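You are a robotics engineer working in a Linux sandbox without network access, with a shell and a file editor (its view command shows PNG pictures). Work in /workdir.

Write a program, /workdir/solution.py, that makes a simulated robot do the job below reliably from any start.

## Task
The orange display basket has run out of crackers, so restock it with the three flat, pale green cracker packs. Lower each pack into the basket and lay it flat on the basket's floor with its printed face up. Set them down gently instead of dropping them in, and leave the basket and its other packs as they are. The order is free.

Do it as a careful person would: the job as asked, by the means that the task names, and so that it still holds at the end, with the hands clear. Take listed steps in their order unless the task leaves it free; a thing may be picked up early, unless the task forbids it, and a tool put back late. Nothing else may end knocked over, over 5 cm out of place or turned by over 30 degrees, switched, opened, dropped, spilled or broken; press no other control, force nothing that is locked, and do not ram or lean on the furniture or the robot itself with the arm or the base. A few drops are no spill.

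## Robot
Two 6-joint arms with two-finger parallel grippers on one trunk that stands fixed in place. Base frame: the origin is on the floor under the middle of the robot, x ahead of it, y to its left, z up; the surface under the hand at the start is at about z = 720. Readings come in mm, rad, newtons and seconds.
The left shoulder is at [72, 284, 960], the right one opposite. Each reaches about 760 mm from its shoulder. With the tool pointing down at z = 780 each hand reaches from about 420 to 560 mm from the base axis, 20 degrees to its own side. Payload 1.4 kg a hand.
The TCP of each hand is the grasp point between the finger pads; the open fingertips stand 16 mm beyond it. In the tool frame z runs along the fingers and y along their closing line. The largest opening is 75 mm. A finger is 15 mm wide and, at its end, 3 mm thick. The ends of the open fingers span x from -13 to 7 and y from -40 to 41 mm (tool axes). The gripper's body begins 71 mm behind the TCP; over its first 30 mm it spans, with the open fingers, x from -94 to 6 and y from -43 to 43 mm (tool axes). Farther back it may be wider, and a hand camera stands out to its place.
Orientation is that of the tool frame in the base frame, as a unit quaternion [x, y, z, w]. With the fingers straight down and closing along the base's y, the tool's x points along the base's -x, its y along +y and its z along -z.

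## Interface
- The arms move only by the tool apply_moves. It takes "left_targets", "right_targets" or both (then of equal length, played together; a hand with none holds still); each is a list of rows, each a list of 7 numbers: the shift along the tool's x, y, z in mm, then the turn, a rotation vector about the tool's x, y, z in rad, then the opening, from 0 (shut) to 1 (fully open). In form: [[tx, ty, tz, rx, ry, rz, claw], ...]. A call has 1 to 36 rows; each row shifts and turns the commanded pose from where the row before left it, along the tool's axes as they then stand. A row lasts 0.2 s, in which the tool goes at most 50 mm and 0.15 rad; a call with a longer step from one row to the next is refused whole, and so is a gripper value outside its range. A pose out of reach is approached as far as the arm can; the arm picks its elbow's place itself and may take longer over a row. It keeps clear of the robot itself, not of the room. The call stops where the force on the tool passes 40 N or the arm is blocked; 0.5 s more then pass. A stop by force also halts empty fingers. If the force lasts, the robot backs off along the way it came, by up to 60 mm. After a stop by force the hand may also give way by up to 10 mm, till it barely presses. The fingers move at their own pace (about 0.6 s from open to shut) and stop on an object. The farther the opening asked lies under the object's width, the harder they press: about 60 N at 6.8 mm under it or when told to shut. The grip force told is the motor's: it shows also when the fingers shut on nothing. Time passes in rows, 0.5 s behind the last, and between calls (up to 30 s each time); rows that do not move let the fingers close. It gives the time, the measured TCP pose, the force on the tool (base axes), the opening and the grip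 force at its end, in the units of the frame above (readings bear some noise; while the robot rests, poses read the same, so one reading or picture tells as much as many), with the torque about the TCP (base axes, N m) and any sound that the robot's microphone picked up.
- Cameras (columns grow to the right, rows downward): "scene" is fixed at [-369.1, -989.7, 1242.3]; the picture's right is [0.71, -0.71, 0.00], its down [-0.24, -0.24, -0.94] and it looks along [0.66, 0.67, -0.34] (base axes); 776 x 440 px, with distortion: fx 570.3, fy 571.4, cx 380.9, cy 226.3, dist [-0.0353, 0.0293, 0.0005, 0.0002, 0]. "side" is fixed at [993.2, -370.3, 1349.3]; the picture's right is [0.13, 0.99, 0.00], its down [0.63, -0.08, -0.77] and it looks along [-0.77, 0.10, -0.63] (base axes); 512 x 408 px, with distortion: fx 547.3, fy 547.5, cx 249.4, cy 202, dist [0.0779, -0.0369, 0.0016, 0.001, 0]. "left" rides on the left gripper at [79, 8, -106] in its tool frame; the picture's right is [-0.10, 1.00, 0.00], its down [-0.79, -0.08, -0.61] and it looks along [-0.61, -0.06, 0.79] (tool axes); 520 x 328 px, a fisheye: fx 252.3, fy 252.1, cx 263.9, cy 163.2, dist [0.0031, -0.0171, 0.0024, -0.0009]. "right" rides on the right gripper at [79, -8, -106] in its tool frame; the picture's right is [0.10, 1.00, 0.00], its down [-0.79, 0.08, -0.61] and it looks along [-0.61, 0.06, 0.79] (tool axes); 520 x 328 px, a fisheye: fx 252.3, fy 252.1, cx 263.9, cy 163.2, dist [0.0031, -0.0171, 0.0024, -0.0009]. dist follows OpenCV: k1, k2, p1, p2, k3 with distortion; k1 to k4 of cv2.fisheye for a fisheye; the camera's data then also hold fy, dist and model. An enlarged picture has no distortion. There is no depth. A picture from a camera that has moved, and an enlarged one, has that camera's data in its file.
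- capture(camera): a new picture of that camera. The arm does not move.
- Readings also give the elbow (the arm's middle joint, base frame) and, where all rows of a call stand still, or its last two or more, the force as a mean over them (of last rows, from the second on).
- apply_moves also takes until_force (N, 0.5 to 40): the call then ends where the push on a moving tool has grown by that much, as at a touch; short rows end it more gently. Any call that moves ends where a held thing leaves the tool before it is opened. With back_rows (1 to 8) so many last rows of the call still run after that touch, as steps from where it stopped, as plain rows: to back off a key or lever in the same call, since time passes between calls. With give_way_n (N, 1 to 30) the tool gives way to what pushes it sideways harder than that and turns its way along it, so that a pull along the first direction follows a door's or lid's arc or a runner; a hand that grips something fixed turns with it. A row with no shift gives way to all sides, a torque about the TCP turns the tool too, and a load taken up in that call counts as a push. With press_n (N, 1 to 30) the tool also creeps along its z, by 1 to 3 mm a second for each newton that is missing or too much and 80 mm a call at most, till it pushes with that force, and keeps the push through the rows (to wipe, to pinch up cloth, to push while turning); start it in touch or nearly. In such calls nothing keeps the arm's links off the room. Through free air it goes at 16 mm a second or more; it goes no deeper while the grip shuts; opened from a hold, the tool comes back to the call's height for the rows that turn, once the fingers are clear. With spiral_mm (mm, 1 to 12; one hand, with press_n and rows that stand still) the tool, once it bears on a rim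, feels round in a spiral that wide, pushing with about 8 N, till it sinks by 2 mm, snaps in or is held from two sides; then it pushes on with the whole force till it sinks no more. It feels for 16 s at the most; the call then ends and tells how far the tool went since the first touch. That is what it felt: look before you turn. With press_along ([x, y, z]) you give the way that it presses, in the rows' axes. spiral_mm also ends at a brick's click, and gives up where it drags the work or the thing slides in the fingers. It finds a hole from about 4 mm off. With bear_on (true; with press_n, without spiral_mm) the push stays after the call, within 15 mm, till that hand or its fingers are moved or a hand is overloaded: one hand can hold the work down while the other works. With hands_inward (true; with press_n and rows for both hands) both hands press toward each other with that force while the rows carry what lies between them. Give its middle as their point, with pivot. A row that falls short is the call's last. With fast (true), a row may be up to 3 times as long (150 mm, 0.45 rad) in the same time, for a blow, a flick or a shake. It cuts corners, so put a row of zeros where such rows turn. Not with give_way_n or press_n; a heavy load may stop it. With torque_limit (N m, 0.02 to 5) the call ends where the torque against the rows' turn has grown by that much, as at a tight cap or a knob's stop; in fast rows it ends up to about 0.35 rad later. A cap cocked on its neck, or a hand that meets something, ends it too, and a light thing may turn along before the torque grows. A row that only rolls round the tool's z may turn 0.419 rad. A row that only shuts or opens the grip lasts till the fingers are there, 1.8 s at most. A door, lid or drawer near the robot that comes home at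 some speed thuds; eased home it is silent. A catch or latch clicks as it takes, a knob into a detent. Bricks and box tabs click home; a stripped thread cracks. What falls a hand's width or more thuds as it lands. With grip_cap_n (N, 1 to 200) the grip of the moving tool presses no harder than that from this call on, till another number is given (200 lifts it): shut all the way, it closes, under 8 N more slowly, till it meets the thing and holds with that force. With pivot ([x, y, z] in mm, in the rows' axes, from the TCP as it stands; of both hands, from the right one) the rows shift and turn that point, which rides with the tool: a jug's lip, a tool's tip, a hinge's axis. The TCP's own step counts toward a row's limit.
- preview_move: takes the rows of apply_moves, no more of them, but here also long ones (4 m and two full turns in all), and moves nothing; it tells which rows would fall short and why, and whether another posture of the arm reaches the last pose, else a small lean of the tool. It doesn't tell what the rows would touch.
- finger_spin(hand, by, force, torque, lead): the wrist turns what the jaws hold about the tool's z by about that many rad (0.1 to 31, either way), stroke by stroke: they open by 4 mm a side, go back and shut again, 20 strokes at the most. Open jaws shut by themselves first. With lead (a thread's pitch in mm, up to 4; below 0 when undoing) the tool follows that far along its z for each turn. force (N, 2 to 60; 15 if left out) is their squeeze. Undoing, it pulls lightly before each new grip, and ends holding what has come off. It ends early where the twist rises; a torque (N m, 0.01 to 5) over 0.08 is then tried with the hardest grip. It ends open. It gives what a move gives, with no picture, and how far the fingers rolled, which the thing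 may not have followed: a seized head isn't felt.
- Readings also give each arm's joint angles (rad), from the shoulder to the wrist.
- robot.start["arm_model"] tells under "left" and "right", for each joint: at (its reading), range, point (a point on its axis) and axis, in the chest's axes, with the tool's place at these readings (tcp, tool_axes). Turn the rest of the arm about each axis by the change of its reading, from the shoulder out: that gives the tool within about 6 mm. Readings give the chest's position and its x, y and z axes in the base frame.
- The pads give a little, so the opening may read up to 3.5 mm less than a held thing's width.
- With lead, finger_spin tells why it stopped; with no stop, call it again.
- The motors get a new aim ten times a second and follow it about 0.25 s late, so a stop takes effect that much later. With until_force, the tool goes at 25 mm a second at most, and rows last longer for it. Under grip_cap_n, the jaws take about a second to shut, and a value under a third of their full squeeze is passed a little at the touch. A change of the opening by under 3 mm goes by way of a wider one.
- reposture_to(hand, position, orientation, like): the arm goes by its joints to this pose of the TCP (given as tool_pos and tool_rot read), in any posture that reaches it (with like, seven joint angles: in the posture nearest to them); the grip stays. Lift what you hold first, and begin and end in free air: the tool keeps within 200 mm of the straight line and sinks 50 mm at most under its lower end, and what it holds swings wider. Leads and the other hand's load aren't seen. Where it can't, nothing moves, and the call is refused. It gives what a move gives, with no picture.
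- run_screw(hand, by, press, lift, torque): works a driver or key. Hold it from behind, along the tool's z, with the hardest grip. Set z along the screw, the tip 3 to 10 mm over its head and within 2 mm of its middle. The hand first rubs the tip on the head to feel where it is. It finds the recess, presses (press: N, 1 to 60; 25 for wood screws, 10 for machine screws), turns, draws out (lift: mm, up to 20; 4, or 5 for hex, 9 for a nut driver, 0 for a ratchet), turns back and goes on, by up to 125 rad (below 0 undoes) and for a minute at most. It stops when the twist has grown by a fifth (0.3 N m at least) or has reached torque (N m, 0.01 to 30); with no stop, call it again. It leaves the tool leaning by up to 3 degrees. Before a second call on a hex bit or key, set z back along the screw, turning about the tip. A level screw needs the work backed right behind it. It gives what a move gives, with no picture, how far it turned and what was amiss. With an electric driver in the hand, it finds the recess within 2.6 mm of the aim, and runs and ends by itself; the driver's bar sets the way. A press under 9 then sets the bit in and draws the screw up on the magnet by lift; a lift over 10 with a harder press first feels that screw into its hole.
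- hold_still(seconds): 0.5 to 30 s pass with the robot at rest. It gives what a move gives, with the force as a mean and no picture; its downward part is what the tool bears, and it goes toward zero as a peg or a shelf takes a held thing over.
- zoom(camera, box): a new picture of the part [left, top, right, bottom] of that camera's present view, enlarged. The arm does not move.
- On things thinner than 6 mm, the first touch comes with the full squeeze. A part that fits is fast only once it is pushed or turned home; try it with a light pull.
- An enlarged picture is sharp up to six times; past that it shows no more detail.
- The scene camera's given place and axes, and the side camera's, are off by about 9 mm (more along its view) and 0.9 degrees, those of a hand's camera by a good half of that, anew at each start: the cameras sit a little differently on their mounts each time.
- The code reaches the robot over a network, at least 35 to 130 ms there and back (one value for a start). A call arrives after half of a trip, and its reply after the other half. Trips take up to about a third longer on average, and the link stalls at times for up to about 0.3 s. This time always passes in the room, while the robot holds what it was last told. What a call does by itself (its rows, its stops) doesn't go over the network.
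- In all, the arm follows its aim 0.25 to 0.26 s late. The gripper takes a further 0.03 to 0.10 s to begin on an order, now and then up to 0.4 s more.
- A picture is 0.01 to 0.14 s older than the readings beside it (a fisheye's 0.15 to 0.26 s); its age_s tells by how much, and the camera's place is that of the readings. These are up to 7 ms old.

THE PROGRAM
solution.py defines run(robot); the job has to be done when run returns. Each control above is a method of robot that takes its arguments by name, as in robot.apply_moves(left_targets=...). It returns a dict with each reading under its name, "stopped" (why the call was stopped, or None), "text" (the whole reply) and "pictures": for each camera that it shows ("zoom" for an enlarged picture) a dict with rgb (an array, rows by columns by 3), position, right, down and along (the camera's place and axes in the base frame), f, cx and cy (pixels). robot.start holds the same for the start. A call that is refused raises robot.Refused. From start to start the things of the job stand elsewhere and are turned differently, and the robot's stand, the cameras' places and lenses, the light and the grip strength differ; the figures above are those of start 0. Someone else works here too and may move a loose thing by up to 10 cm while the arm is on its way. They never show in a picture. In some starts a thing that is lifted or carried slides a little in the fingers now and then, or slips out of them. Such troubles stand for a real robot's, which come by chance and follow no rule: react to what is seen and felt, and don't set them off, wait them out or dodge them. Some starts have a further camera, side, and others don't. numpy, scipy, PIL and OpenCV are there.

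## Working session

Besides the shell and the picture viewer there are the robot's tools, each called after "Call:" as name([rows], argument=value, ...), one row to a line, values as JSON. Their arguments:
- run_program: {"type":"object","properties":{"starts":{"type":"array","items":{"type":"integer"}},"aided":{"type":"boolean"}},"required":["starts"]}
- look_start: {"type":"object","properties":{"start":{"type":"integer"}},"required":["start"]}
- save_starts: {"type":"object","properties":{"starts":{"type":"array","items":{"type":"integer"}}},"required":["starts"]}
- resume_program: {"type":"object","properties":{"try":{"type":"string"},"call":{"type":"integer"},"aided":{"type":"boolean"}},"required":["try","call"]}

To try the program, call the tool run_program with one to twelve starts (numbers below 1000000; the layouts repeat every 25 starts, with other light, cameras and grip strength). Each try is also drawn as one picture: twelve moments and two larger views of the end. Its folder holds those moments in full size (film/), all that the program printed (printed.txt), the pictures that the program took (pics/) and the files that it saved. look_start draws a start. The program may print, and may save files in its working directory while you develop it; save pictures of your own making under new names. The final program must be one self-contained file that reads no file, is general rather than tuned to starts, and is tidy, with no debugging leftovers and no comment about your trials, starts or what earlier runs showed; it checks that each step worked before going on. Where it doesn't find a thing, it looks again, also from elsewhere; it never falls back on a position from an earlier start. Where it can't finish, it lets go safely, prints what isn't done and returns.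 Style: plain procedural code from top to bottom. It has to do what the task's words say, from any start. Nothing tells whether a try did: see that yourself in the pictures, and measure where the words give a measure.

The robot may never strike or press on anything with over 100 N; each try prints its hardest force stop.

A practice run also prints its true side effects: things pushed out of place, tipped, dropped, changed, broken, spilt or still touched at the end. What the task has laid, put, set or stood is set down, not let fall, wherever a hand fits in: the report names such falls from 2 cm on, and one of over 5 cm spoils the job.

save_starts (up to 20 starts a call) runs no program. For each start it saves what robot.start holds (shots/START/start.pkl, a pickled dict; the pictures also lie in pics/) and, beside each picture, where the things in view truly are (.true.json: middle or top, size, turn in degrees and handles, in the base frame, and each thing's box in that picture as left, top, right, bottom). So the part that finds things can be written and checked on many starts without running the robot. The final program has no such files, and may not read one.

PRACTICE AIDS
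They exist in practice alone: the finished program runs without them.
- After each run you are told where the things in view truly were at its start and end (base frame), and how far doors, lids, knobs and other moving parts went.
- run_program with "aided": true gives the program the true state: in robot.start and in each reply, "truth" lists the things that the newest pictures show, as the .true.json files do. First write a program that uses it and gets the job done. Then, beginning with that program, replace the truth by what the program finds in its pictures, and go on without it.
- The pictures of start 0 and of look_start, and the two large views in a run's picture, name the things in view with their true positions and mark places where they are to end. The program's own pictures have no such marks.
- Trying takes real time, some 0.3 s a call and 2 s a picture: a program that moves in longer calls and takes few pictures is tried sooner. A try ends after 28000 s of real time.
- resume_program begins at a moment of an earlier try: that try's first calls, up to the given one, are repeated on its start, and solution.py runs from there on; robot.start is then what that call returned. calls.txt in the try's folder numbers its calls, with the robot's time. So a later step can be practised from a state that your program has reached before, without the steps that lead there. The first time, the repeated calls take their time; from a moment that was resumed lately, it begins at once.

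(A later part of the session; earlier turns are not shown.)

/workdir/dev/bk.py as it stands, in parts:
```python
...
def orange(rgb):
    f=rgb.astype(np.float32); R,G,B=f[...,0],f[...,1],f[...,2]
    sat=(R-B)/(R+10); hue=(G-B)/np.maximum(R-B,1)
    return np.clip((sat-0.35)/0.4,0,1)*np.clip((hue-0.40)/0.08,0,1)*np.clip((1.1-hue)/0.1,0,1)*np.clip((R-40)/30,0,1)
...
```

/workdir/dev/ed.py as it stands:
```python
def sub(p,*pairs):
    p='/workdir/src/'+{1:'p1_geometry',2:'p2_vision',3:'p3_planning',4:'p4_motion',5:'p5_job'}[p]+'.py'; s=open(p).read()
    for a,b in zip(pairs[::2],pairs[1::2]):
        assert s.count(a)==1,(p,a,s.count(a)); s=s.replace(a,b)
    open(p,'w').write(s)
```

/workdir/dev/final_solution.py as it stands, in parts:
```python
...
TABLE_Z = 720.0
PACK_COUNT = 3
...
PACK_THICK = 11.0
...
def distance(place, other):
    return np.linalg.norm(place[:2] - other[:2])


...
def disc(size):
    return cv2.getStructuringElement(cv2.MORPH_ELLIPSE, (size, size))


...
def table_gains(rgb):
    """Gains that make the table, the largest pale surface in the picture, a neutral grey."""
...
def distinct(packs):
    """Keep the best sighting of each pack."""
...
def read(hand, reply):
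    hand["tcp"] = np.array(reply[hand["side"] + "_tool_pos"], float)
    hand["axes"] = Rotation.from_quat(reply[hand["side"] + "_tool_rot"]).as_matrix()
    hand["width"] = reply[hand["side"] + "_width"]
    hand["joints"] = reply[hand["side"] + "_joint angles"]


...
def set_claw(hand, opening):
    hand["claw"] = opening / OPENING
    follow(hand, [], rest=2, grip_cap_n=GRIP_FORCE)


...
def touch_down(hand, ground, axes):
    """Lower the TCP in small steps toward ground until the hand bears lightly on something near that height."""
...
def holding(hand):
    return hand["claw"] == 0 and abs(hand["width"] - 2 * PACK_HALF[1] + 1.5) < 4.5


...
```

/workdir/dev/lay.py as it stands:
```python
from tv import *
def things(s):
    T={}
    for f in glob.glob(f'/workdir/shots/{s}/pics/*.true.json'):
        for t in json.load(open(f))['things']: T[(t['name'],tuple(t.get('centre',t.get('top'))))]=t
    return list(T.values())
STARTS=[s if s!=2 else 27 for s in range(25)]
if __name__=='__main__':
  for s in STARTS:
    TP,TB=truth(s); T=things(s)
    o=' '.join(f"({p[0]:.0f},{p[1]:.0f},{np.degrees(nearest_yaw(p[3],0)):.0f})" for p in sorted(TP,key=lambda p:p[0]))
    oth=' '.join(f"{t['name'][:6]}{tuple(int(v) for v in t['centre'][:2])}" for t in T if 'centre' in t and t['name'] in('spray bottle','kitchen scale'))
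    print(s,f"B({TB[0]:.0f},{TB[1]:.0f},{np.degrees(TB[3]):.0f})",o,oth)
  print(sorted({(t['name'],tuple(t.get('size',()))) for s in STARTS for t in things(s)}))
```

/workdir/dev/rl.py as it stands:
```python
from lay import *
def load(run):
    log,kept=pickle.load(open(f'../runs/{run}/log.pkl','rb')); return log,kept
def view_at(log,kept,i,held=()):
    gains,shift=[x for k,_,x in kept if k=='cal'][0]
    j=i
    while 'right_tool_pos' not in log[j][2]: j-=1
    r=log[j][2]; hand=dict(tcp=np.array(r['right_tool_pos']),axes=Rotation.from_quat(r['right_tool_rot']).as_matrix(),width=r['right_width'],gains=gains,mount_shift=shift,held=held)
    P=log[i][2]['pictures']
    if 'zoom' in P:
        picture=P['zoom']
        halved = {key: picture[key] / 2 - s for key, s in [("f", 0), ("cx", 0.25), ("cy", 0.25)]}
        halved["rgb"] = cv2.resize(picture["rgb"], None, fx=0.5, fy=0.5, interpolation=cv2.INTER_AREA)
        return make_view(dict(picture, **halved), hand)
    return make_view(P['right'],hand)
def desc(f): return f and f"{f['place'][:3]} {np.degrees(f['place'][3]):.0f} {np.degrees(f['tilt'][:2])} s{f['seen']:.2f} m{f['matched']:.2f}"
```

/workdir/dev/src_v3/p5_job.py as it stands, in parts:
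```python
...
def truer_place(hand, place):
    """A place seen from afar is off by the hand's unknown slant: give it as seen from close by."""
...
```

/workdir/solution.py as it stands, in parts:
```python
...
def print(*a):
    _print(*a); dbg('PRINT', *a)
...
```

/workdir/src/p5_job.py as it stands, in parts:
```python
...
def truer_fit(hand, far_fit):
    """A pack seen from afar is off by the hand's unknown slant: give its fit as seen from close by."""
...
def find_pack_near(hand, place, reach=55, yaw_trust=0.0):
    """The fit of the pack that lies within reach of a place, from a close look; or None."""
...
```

View /workdir/dev/a.png

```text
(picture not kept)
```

```bash
cd /workdir/dev && cat > e1.py <<'E'
from ed import sub
sub(5,'fit["matched"] > 0.65 for fit in packs','fit["matched"] > SURE_MATCH for fit in packs',
'''    places = [truer_place(hand, fit["place"]) for fit in packs[:wanted]]
''','''    places = [fit["place"] for fit in distinct([truer_fit(hand, fit) for fit in packs[:wanted]])]
''','''def truer_place(hand, place):
    """A place seen from afar is off by the hand's unknown slant: give it as seen from close by."""
    for sighting in hand["sighted"]:
        if distance(sighting, place) < 60:
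''','''def truer_fit(hand, far_fit):
    """A pack seen from afar is off by the hand's unknown slant: give its fit as seen from close by."""
    place = far_fit["place"]
    for sighting in hand["sighted"]:
        if distance(sighting["place"], place) < 60:
''','''    fit = find_pack_near(hand, place)
''','''    fit = find_pack_near(hand, place) or find_pack_near(hand, place, reach=110)
''','''    return fit["place"] if fit and fit["matched"] > 0.8 else place
''','''    return fit if fit and fit["matched"] > SURE_MATCH else far_fit
''','[fit["place"]] if fit and fit["matched"] > 0.8 else []','[fit] if fit and fit["matched"] > SURE_MATCH else []')
sub(1,'''PACK_THICK = 11.0
''','''PACK_THICK = 11.0
SURE_MATCH = 0.8                            # a sighting is trusted when this share of the outline is borne out
''')
E
grep -q SURE_MATCH ../src/p5_job.py || python3 e1.py; sh mk.sh; grep -n SURE_MATCH ../solution.py | cut -c1-140; cat > final.py <<'E'
import re,glob,ast
t='\n\n\n'.join(open(f).read().strip('\n') for f in sorted(glob.glob('/workdir/src/p[1-5]*.py')))+'\n'
L=[l for l in t.split('\n') if not re.match(r'\s*(dbg|keep)\(',l) and not l.endswith('# DEV')]
t='\n'.join(L); assert not re.search(r'dbg|keep\(|_R\b|DEV',t)
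tree=ast.parse(t); open('/workdir/dev/final_solution.py','w').write(t)
print(len(L),'lines'); [print(i+1,len(l),l) for i,l in enumerate(L) if len(l)>120]
names=[n.name for n in tree.body if isinstance(n,ast.FunctionDef)]+[x.id for n in tree.body if isinstance(n,ast.Assign) for x in n.targets]
print('unused',[n for n in names if len(re.findall(r'\b'+n+r'\b',t))<2])
E
python3 final.py
```

```text
18:SURE_MATCH = 0.8                            # a sighting is trusted when this share of the outline is borne out
984:        if sum(fit["matched"] > SURE_MATCH for fit in packs) >= wanted:
1002:    return fit if fit and fit["matched"] > SURE_MATCH else far_fit
1049:            hand["sighted"] = [fit] if fit and fit["matched"] > SURE_MATCH else []
1198 lines
297 133     solid = cv2.morphologyEx(cv2.morphologyEx(np.maximum(white, view["green"]), cv2.MORPH_OPEN, disc(3)), cv2.MORPH_OPEN, disc(size))
478 125     peaks = [guess for i, guess in enumerate(guesses) if guesses[i - 1][0] <= guess[0] >= guesses[(i + 1) % len(guesses)][0]]
511 128         mask = cv2.morphologyEx(np.uint8(np.sum(signs & standing, axis=0) > share * seen.sum(axis=0)), cv2.MORPH_CLOSE, disc(3))
545 122     """For each TCP: the arm's outward direction, the last link's slope and normal, and the span of the two long links."""
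913 122             hand["gains"], hand["mount_shift"] = np.median([table_gains(each["rgb"]) for each in pictures], axis=0), shift
941 121                 packs += find_packs(floor, -BASKET_HALF, BASKET_HALF, FLOOR_Z - TABLE_Z, height_doubt=4, tilt_doubt=0.01)
1159 122                 return f"{len(left)} of the packs in the basket couldn't be laid anew" if len(laid) < PACK_COUNT else None
unused ['run']
```

```bash
cd /workdir/dev && cat > e1.py <<'E'
from ed import sub
sub(1,'''the left hand is parked.
''','''the left hand is parked.
A pack is kept level from the table to the basket's floor, so that its printed face stays up.
''')
sub(2,'''def ramp(values''','''def opened(image, size):
    return cv2.morphologyEx(image, cv2.MORPH_OPEN, disc(size))


def ramp(values''','return cv2.morphologyEx(warm_colours(view)[0], cv2.MORPH_OPEN, disc(7))','@@',
'''def warm_colours(view):
    """How much each pixel is the yellow orange of the basket, and how much a red orange."""''','''def solid_orange(view):
    """How much each pixel is the yellow orange of the basket, leaving out its thin mesh."""''',
'''    return strong * ramp(hue, 0.44, 0.52) * ramp(hue, 1.15, 1.05), strong * ramp(hue, 0.47, 0.41)


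def solid_orange(view):
    @@''','''    return opened(strong * ramp(hue, 0.44, 0.52) * ramp(hue, 1.15, 1.05), 7)''',
'cv2.morphologyEx(cv2.morphologyEx(np.maximum(white, view["green"]), cv2.MORPH_OPEN, disc(3)), cv2.MORPH_OPEN, disc(size))','opened(opened(np.maximum(white, view["green"]), 3), size)',
'cv2.morphologyEx(np.uint8(window < 0.55 * finger + 0.45 * behind), cv2.MORPH_OPEN, disc(3))','opened(np.uint8(window < 0.55 * finger + 0.45 * behind), 3)',
'''    peaks = [guess for i, guess in enumerate(guesses) if guesses''','''    peaks = [guess for i, guess in enumerate(guesses)
             if guesses''',
'''        mask = cv2.morphologyEx(np.uint8(np.sum(signs & standing, axis=0) > share * seen.sum(axis=0)), cv2.MORPH_CLOSE, disc(3))
        return cv2.morphologyEx(mask, cv2.MORPH_OPEN, disc(size))''','''        mask = np.uint8(np.sum(signs & standing, axis=0) > share * seen.sum(axis=0))
        return opened(cv2.morphologyEx(mask, cv2.MORPH_CLOSE, disc(3)), size)''')
sub(3,"""the last link's slope and normal, and the span of the two long links.""","""the last link's slope and normal, and the long links' span.""")
sub(5,'''            hand["gains"], hand["mount_shift"] = np.median([table_gains(each["rgb"]) for each in pictures], axis=0), shift
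''','''            hand["gains"] = np.median([table_gains(each["rgb"]) for each in pictures], axis=0)
            hand["mount_shift"] = shift
''','''FLOOR_Z - TABLE_Z, height_doubt=4, tilt_doubt=0.01)''','''FLOOR_Z - TABLE_Z,
                                    height_doubt=4, tilt_doubt=0.01)''',
'''            if missing <= 0:
                return f"{len(left)} of the packs in the basket couldn't be laid anew" if len(laid) < PACK_COUNT else None
''','''            if len(laid) >= PACK_COUNT:
                return None
            if missing <= 0:
                return f"{len(left)} of the packs in the basket couldn't be laid anew"
''')
E
grep -c warm_colours ../src/*.py; python3 e1.py && python3 final.py && cp final_solution.py ../solution.py && cd .. && python3 -c "import runpy; runpy.run_path('solution.py')" && grep -n -A7 'def solid_orange' solution.py; (python3 -m pyflakes solution.py 2>&1 | head -5); tail -75 solution.py
```

```text
../src/p1_geometry.py:0
../src/p2_vision.py:2
../src/p3_planning.py:0
../src/p4_motion.py:0
../src/p5_job.py:0
1204 lines
unused ['run']
280:def solid_orange(view):
281-    """How much each pixel is the yellow orange of the basket, leaving out its thin mesh."""
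282-    red, green, blue = cv2.split(view["colour"])
283-    hue = (green - blue) / np.maximum(red - blue, 1)
284-    strong = ramp((red - blue) / (red + 10), 0.3, 0.7) * ramp(red, 35, 65)
285-    return opened(strong * ramp(hue, 0.44, 0.52) * ramp(hue, 1.15, 1.05), 7)
286-
287-
python3.13: No module named pyflakes
    tcp = grip_point(slot, axes)
    above = np.array([*tcp[:2], CARRY_Z])
    hand["sizes"]["tried"].append((tcp, axes))
    if (rise(hand, CARRY_Z) and hold_is_true(hand, lean)
            and travel(hand, above, axes) and basket_has_stayed(hand, basket)
            and travel(hand, above, axes) and hold_is_true(hand, lean, slack=1.6) and set_down(hand, tcp, axes)):
        return True
    if holding(hand):
        print("The pack can't be laid as planned, so it goes back to where it was.")
        if distance(hand["tcp"], source[0]) > 30:
            travel(hand, np.array([*source[0][:2], CARRY_Z]), source[1])
        set_down(hand, *source, at_any_touch=True)
    let_go(hand)
    return False


# ---------------------------------------------------------------- the job

def fill_basket(hand, laid, leave_strays):
    """Lay packs in the basket one by one, keeping their places there in laid. Gives what isn't done, or None.

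    A pack that lies astray in the basket, as after a slip, is laid anew first, unless it is to be left.
    """
    survey = None
    for _ in range(14):
        if not survey:
            survey = survey_basket(hand)
            if not survey:
                return "the basket isn't to be seen"
            basket, views, inside = survey
            laid[:], strays = sort_out(inside, laid)
            left, strays = (strays, []) if leave_strays else (strays[1:], strays[:1])
            missing = PACK_COUNT - len(laid + left)
            if len(laid) >= PACK_COUNT:
                return None
            if missing <= 0:
                return f"{len(left)} of the packs in the basket couldn't be laid anew"
            room, slots = find_slots(hand["sizes"], basket, views, laid + left, missing)
            if not slots:
                return f"the basket's floor has no room within reach for {missing} more"
        packs = places_in_base(basket, strays) if strays else survey_table(hand, basket, missing)
        if not len(packs):
            return f"{missing} of the packs can't be found"
        step = plan_step(hand["sizes"], room, slots, packs)
        if not step:
            return f"{len(packs)} of the packs can't be reached"
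        if "slot" in step:
            slot, survey = step["slot"], None
            source = pick(hand, room, step["pack"], slot[4])
            if source and lay(hand, source, basket, slot):
                laid.append(np.array([*to_local(basket, slot[:3]), slot[3] - basket[3]]))
        elif not slide(hand, room, step["pack"], *step["slide"]) or strays:
            survey = None
    return "not all packs could be laid in the basket"


def restock(hand):
    """Do the job, beginning anew with a fresh look where it gets stuck. Gives what isn't done, or None."""
    laid = []
    for leave_strays in (False, False, True):
        hand["sizes"]["tried"].clear()
        undone = fill_basket(hand, laid, leave_strays) if calibrate(hand) else "the camera doesn't show the fingertips"
        if not undone:
            break
    return undone


def run(robot):
    left = take_hand(robot, "left")
    rise(left, LEFT_REST[2])
    travel(left, LEFT_REST, hand_axes(0))
    hand = take_hand(robot, "right")
    undone = restock(hand)
    look_from(hand, *TABLE_VIEWS[0])
    print(f"Not done: {undone}." if undone else "All three cracker packs lie on the basket's floor.")
```

```bash
cd /workdir/dev && python3 -c "
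from rl import *
for r,a in (('028_start191',305),('028_start195',245)):
    log,_=load(r); print([(i,round(log[i][2].get('right_width',-1),1)) for i in range(a,a+7)])
" && cat > e1.py <<'E'
from ed import sub
sub(5,'down = (touch_down(hand, tcp, axes) or at_any_touch) and holding(hand)','down = (touch_down(hand, tcp, axes) and holding(hand)) or at_any_touch',
'''    if holding(hand):
        print("The pack can't''','''    set_claw(hand, 0)
    if hand["width"] > PACK_THICK / 2:
        print("The pack can't''')
E
python3 e1.py && python3 final.py && cp final_solution.py ../solution.py && md5sum ../solution.py
```

```text
[(305, 66.7), (306, 0.0), (307, 75.3), (308, 75.3), (309, 75.3), (310, 75.3), (311, -1)]
[(245, 66.7), (246, 0.1), (247, 0.1), (248, 0.1), (249, 0.1), (250, 0.1), (251, 75.2)]
1205 lines
unused ['run']
2fabd75be9ef6c3cc4239b6df9c1ca38  ../solution.py
```

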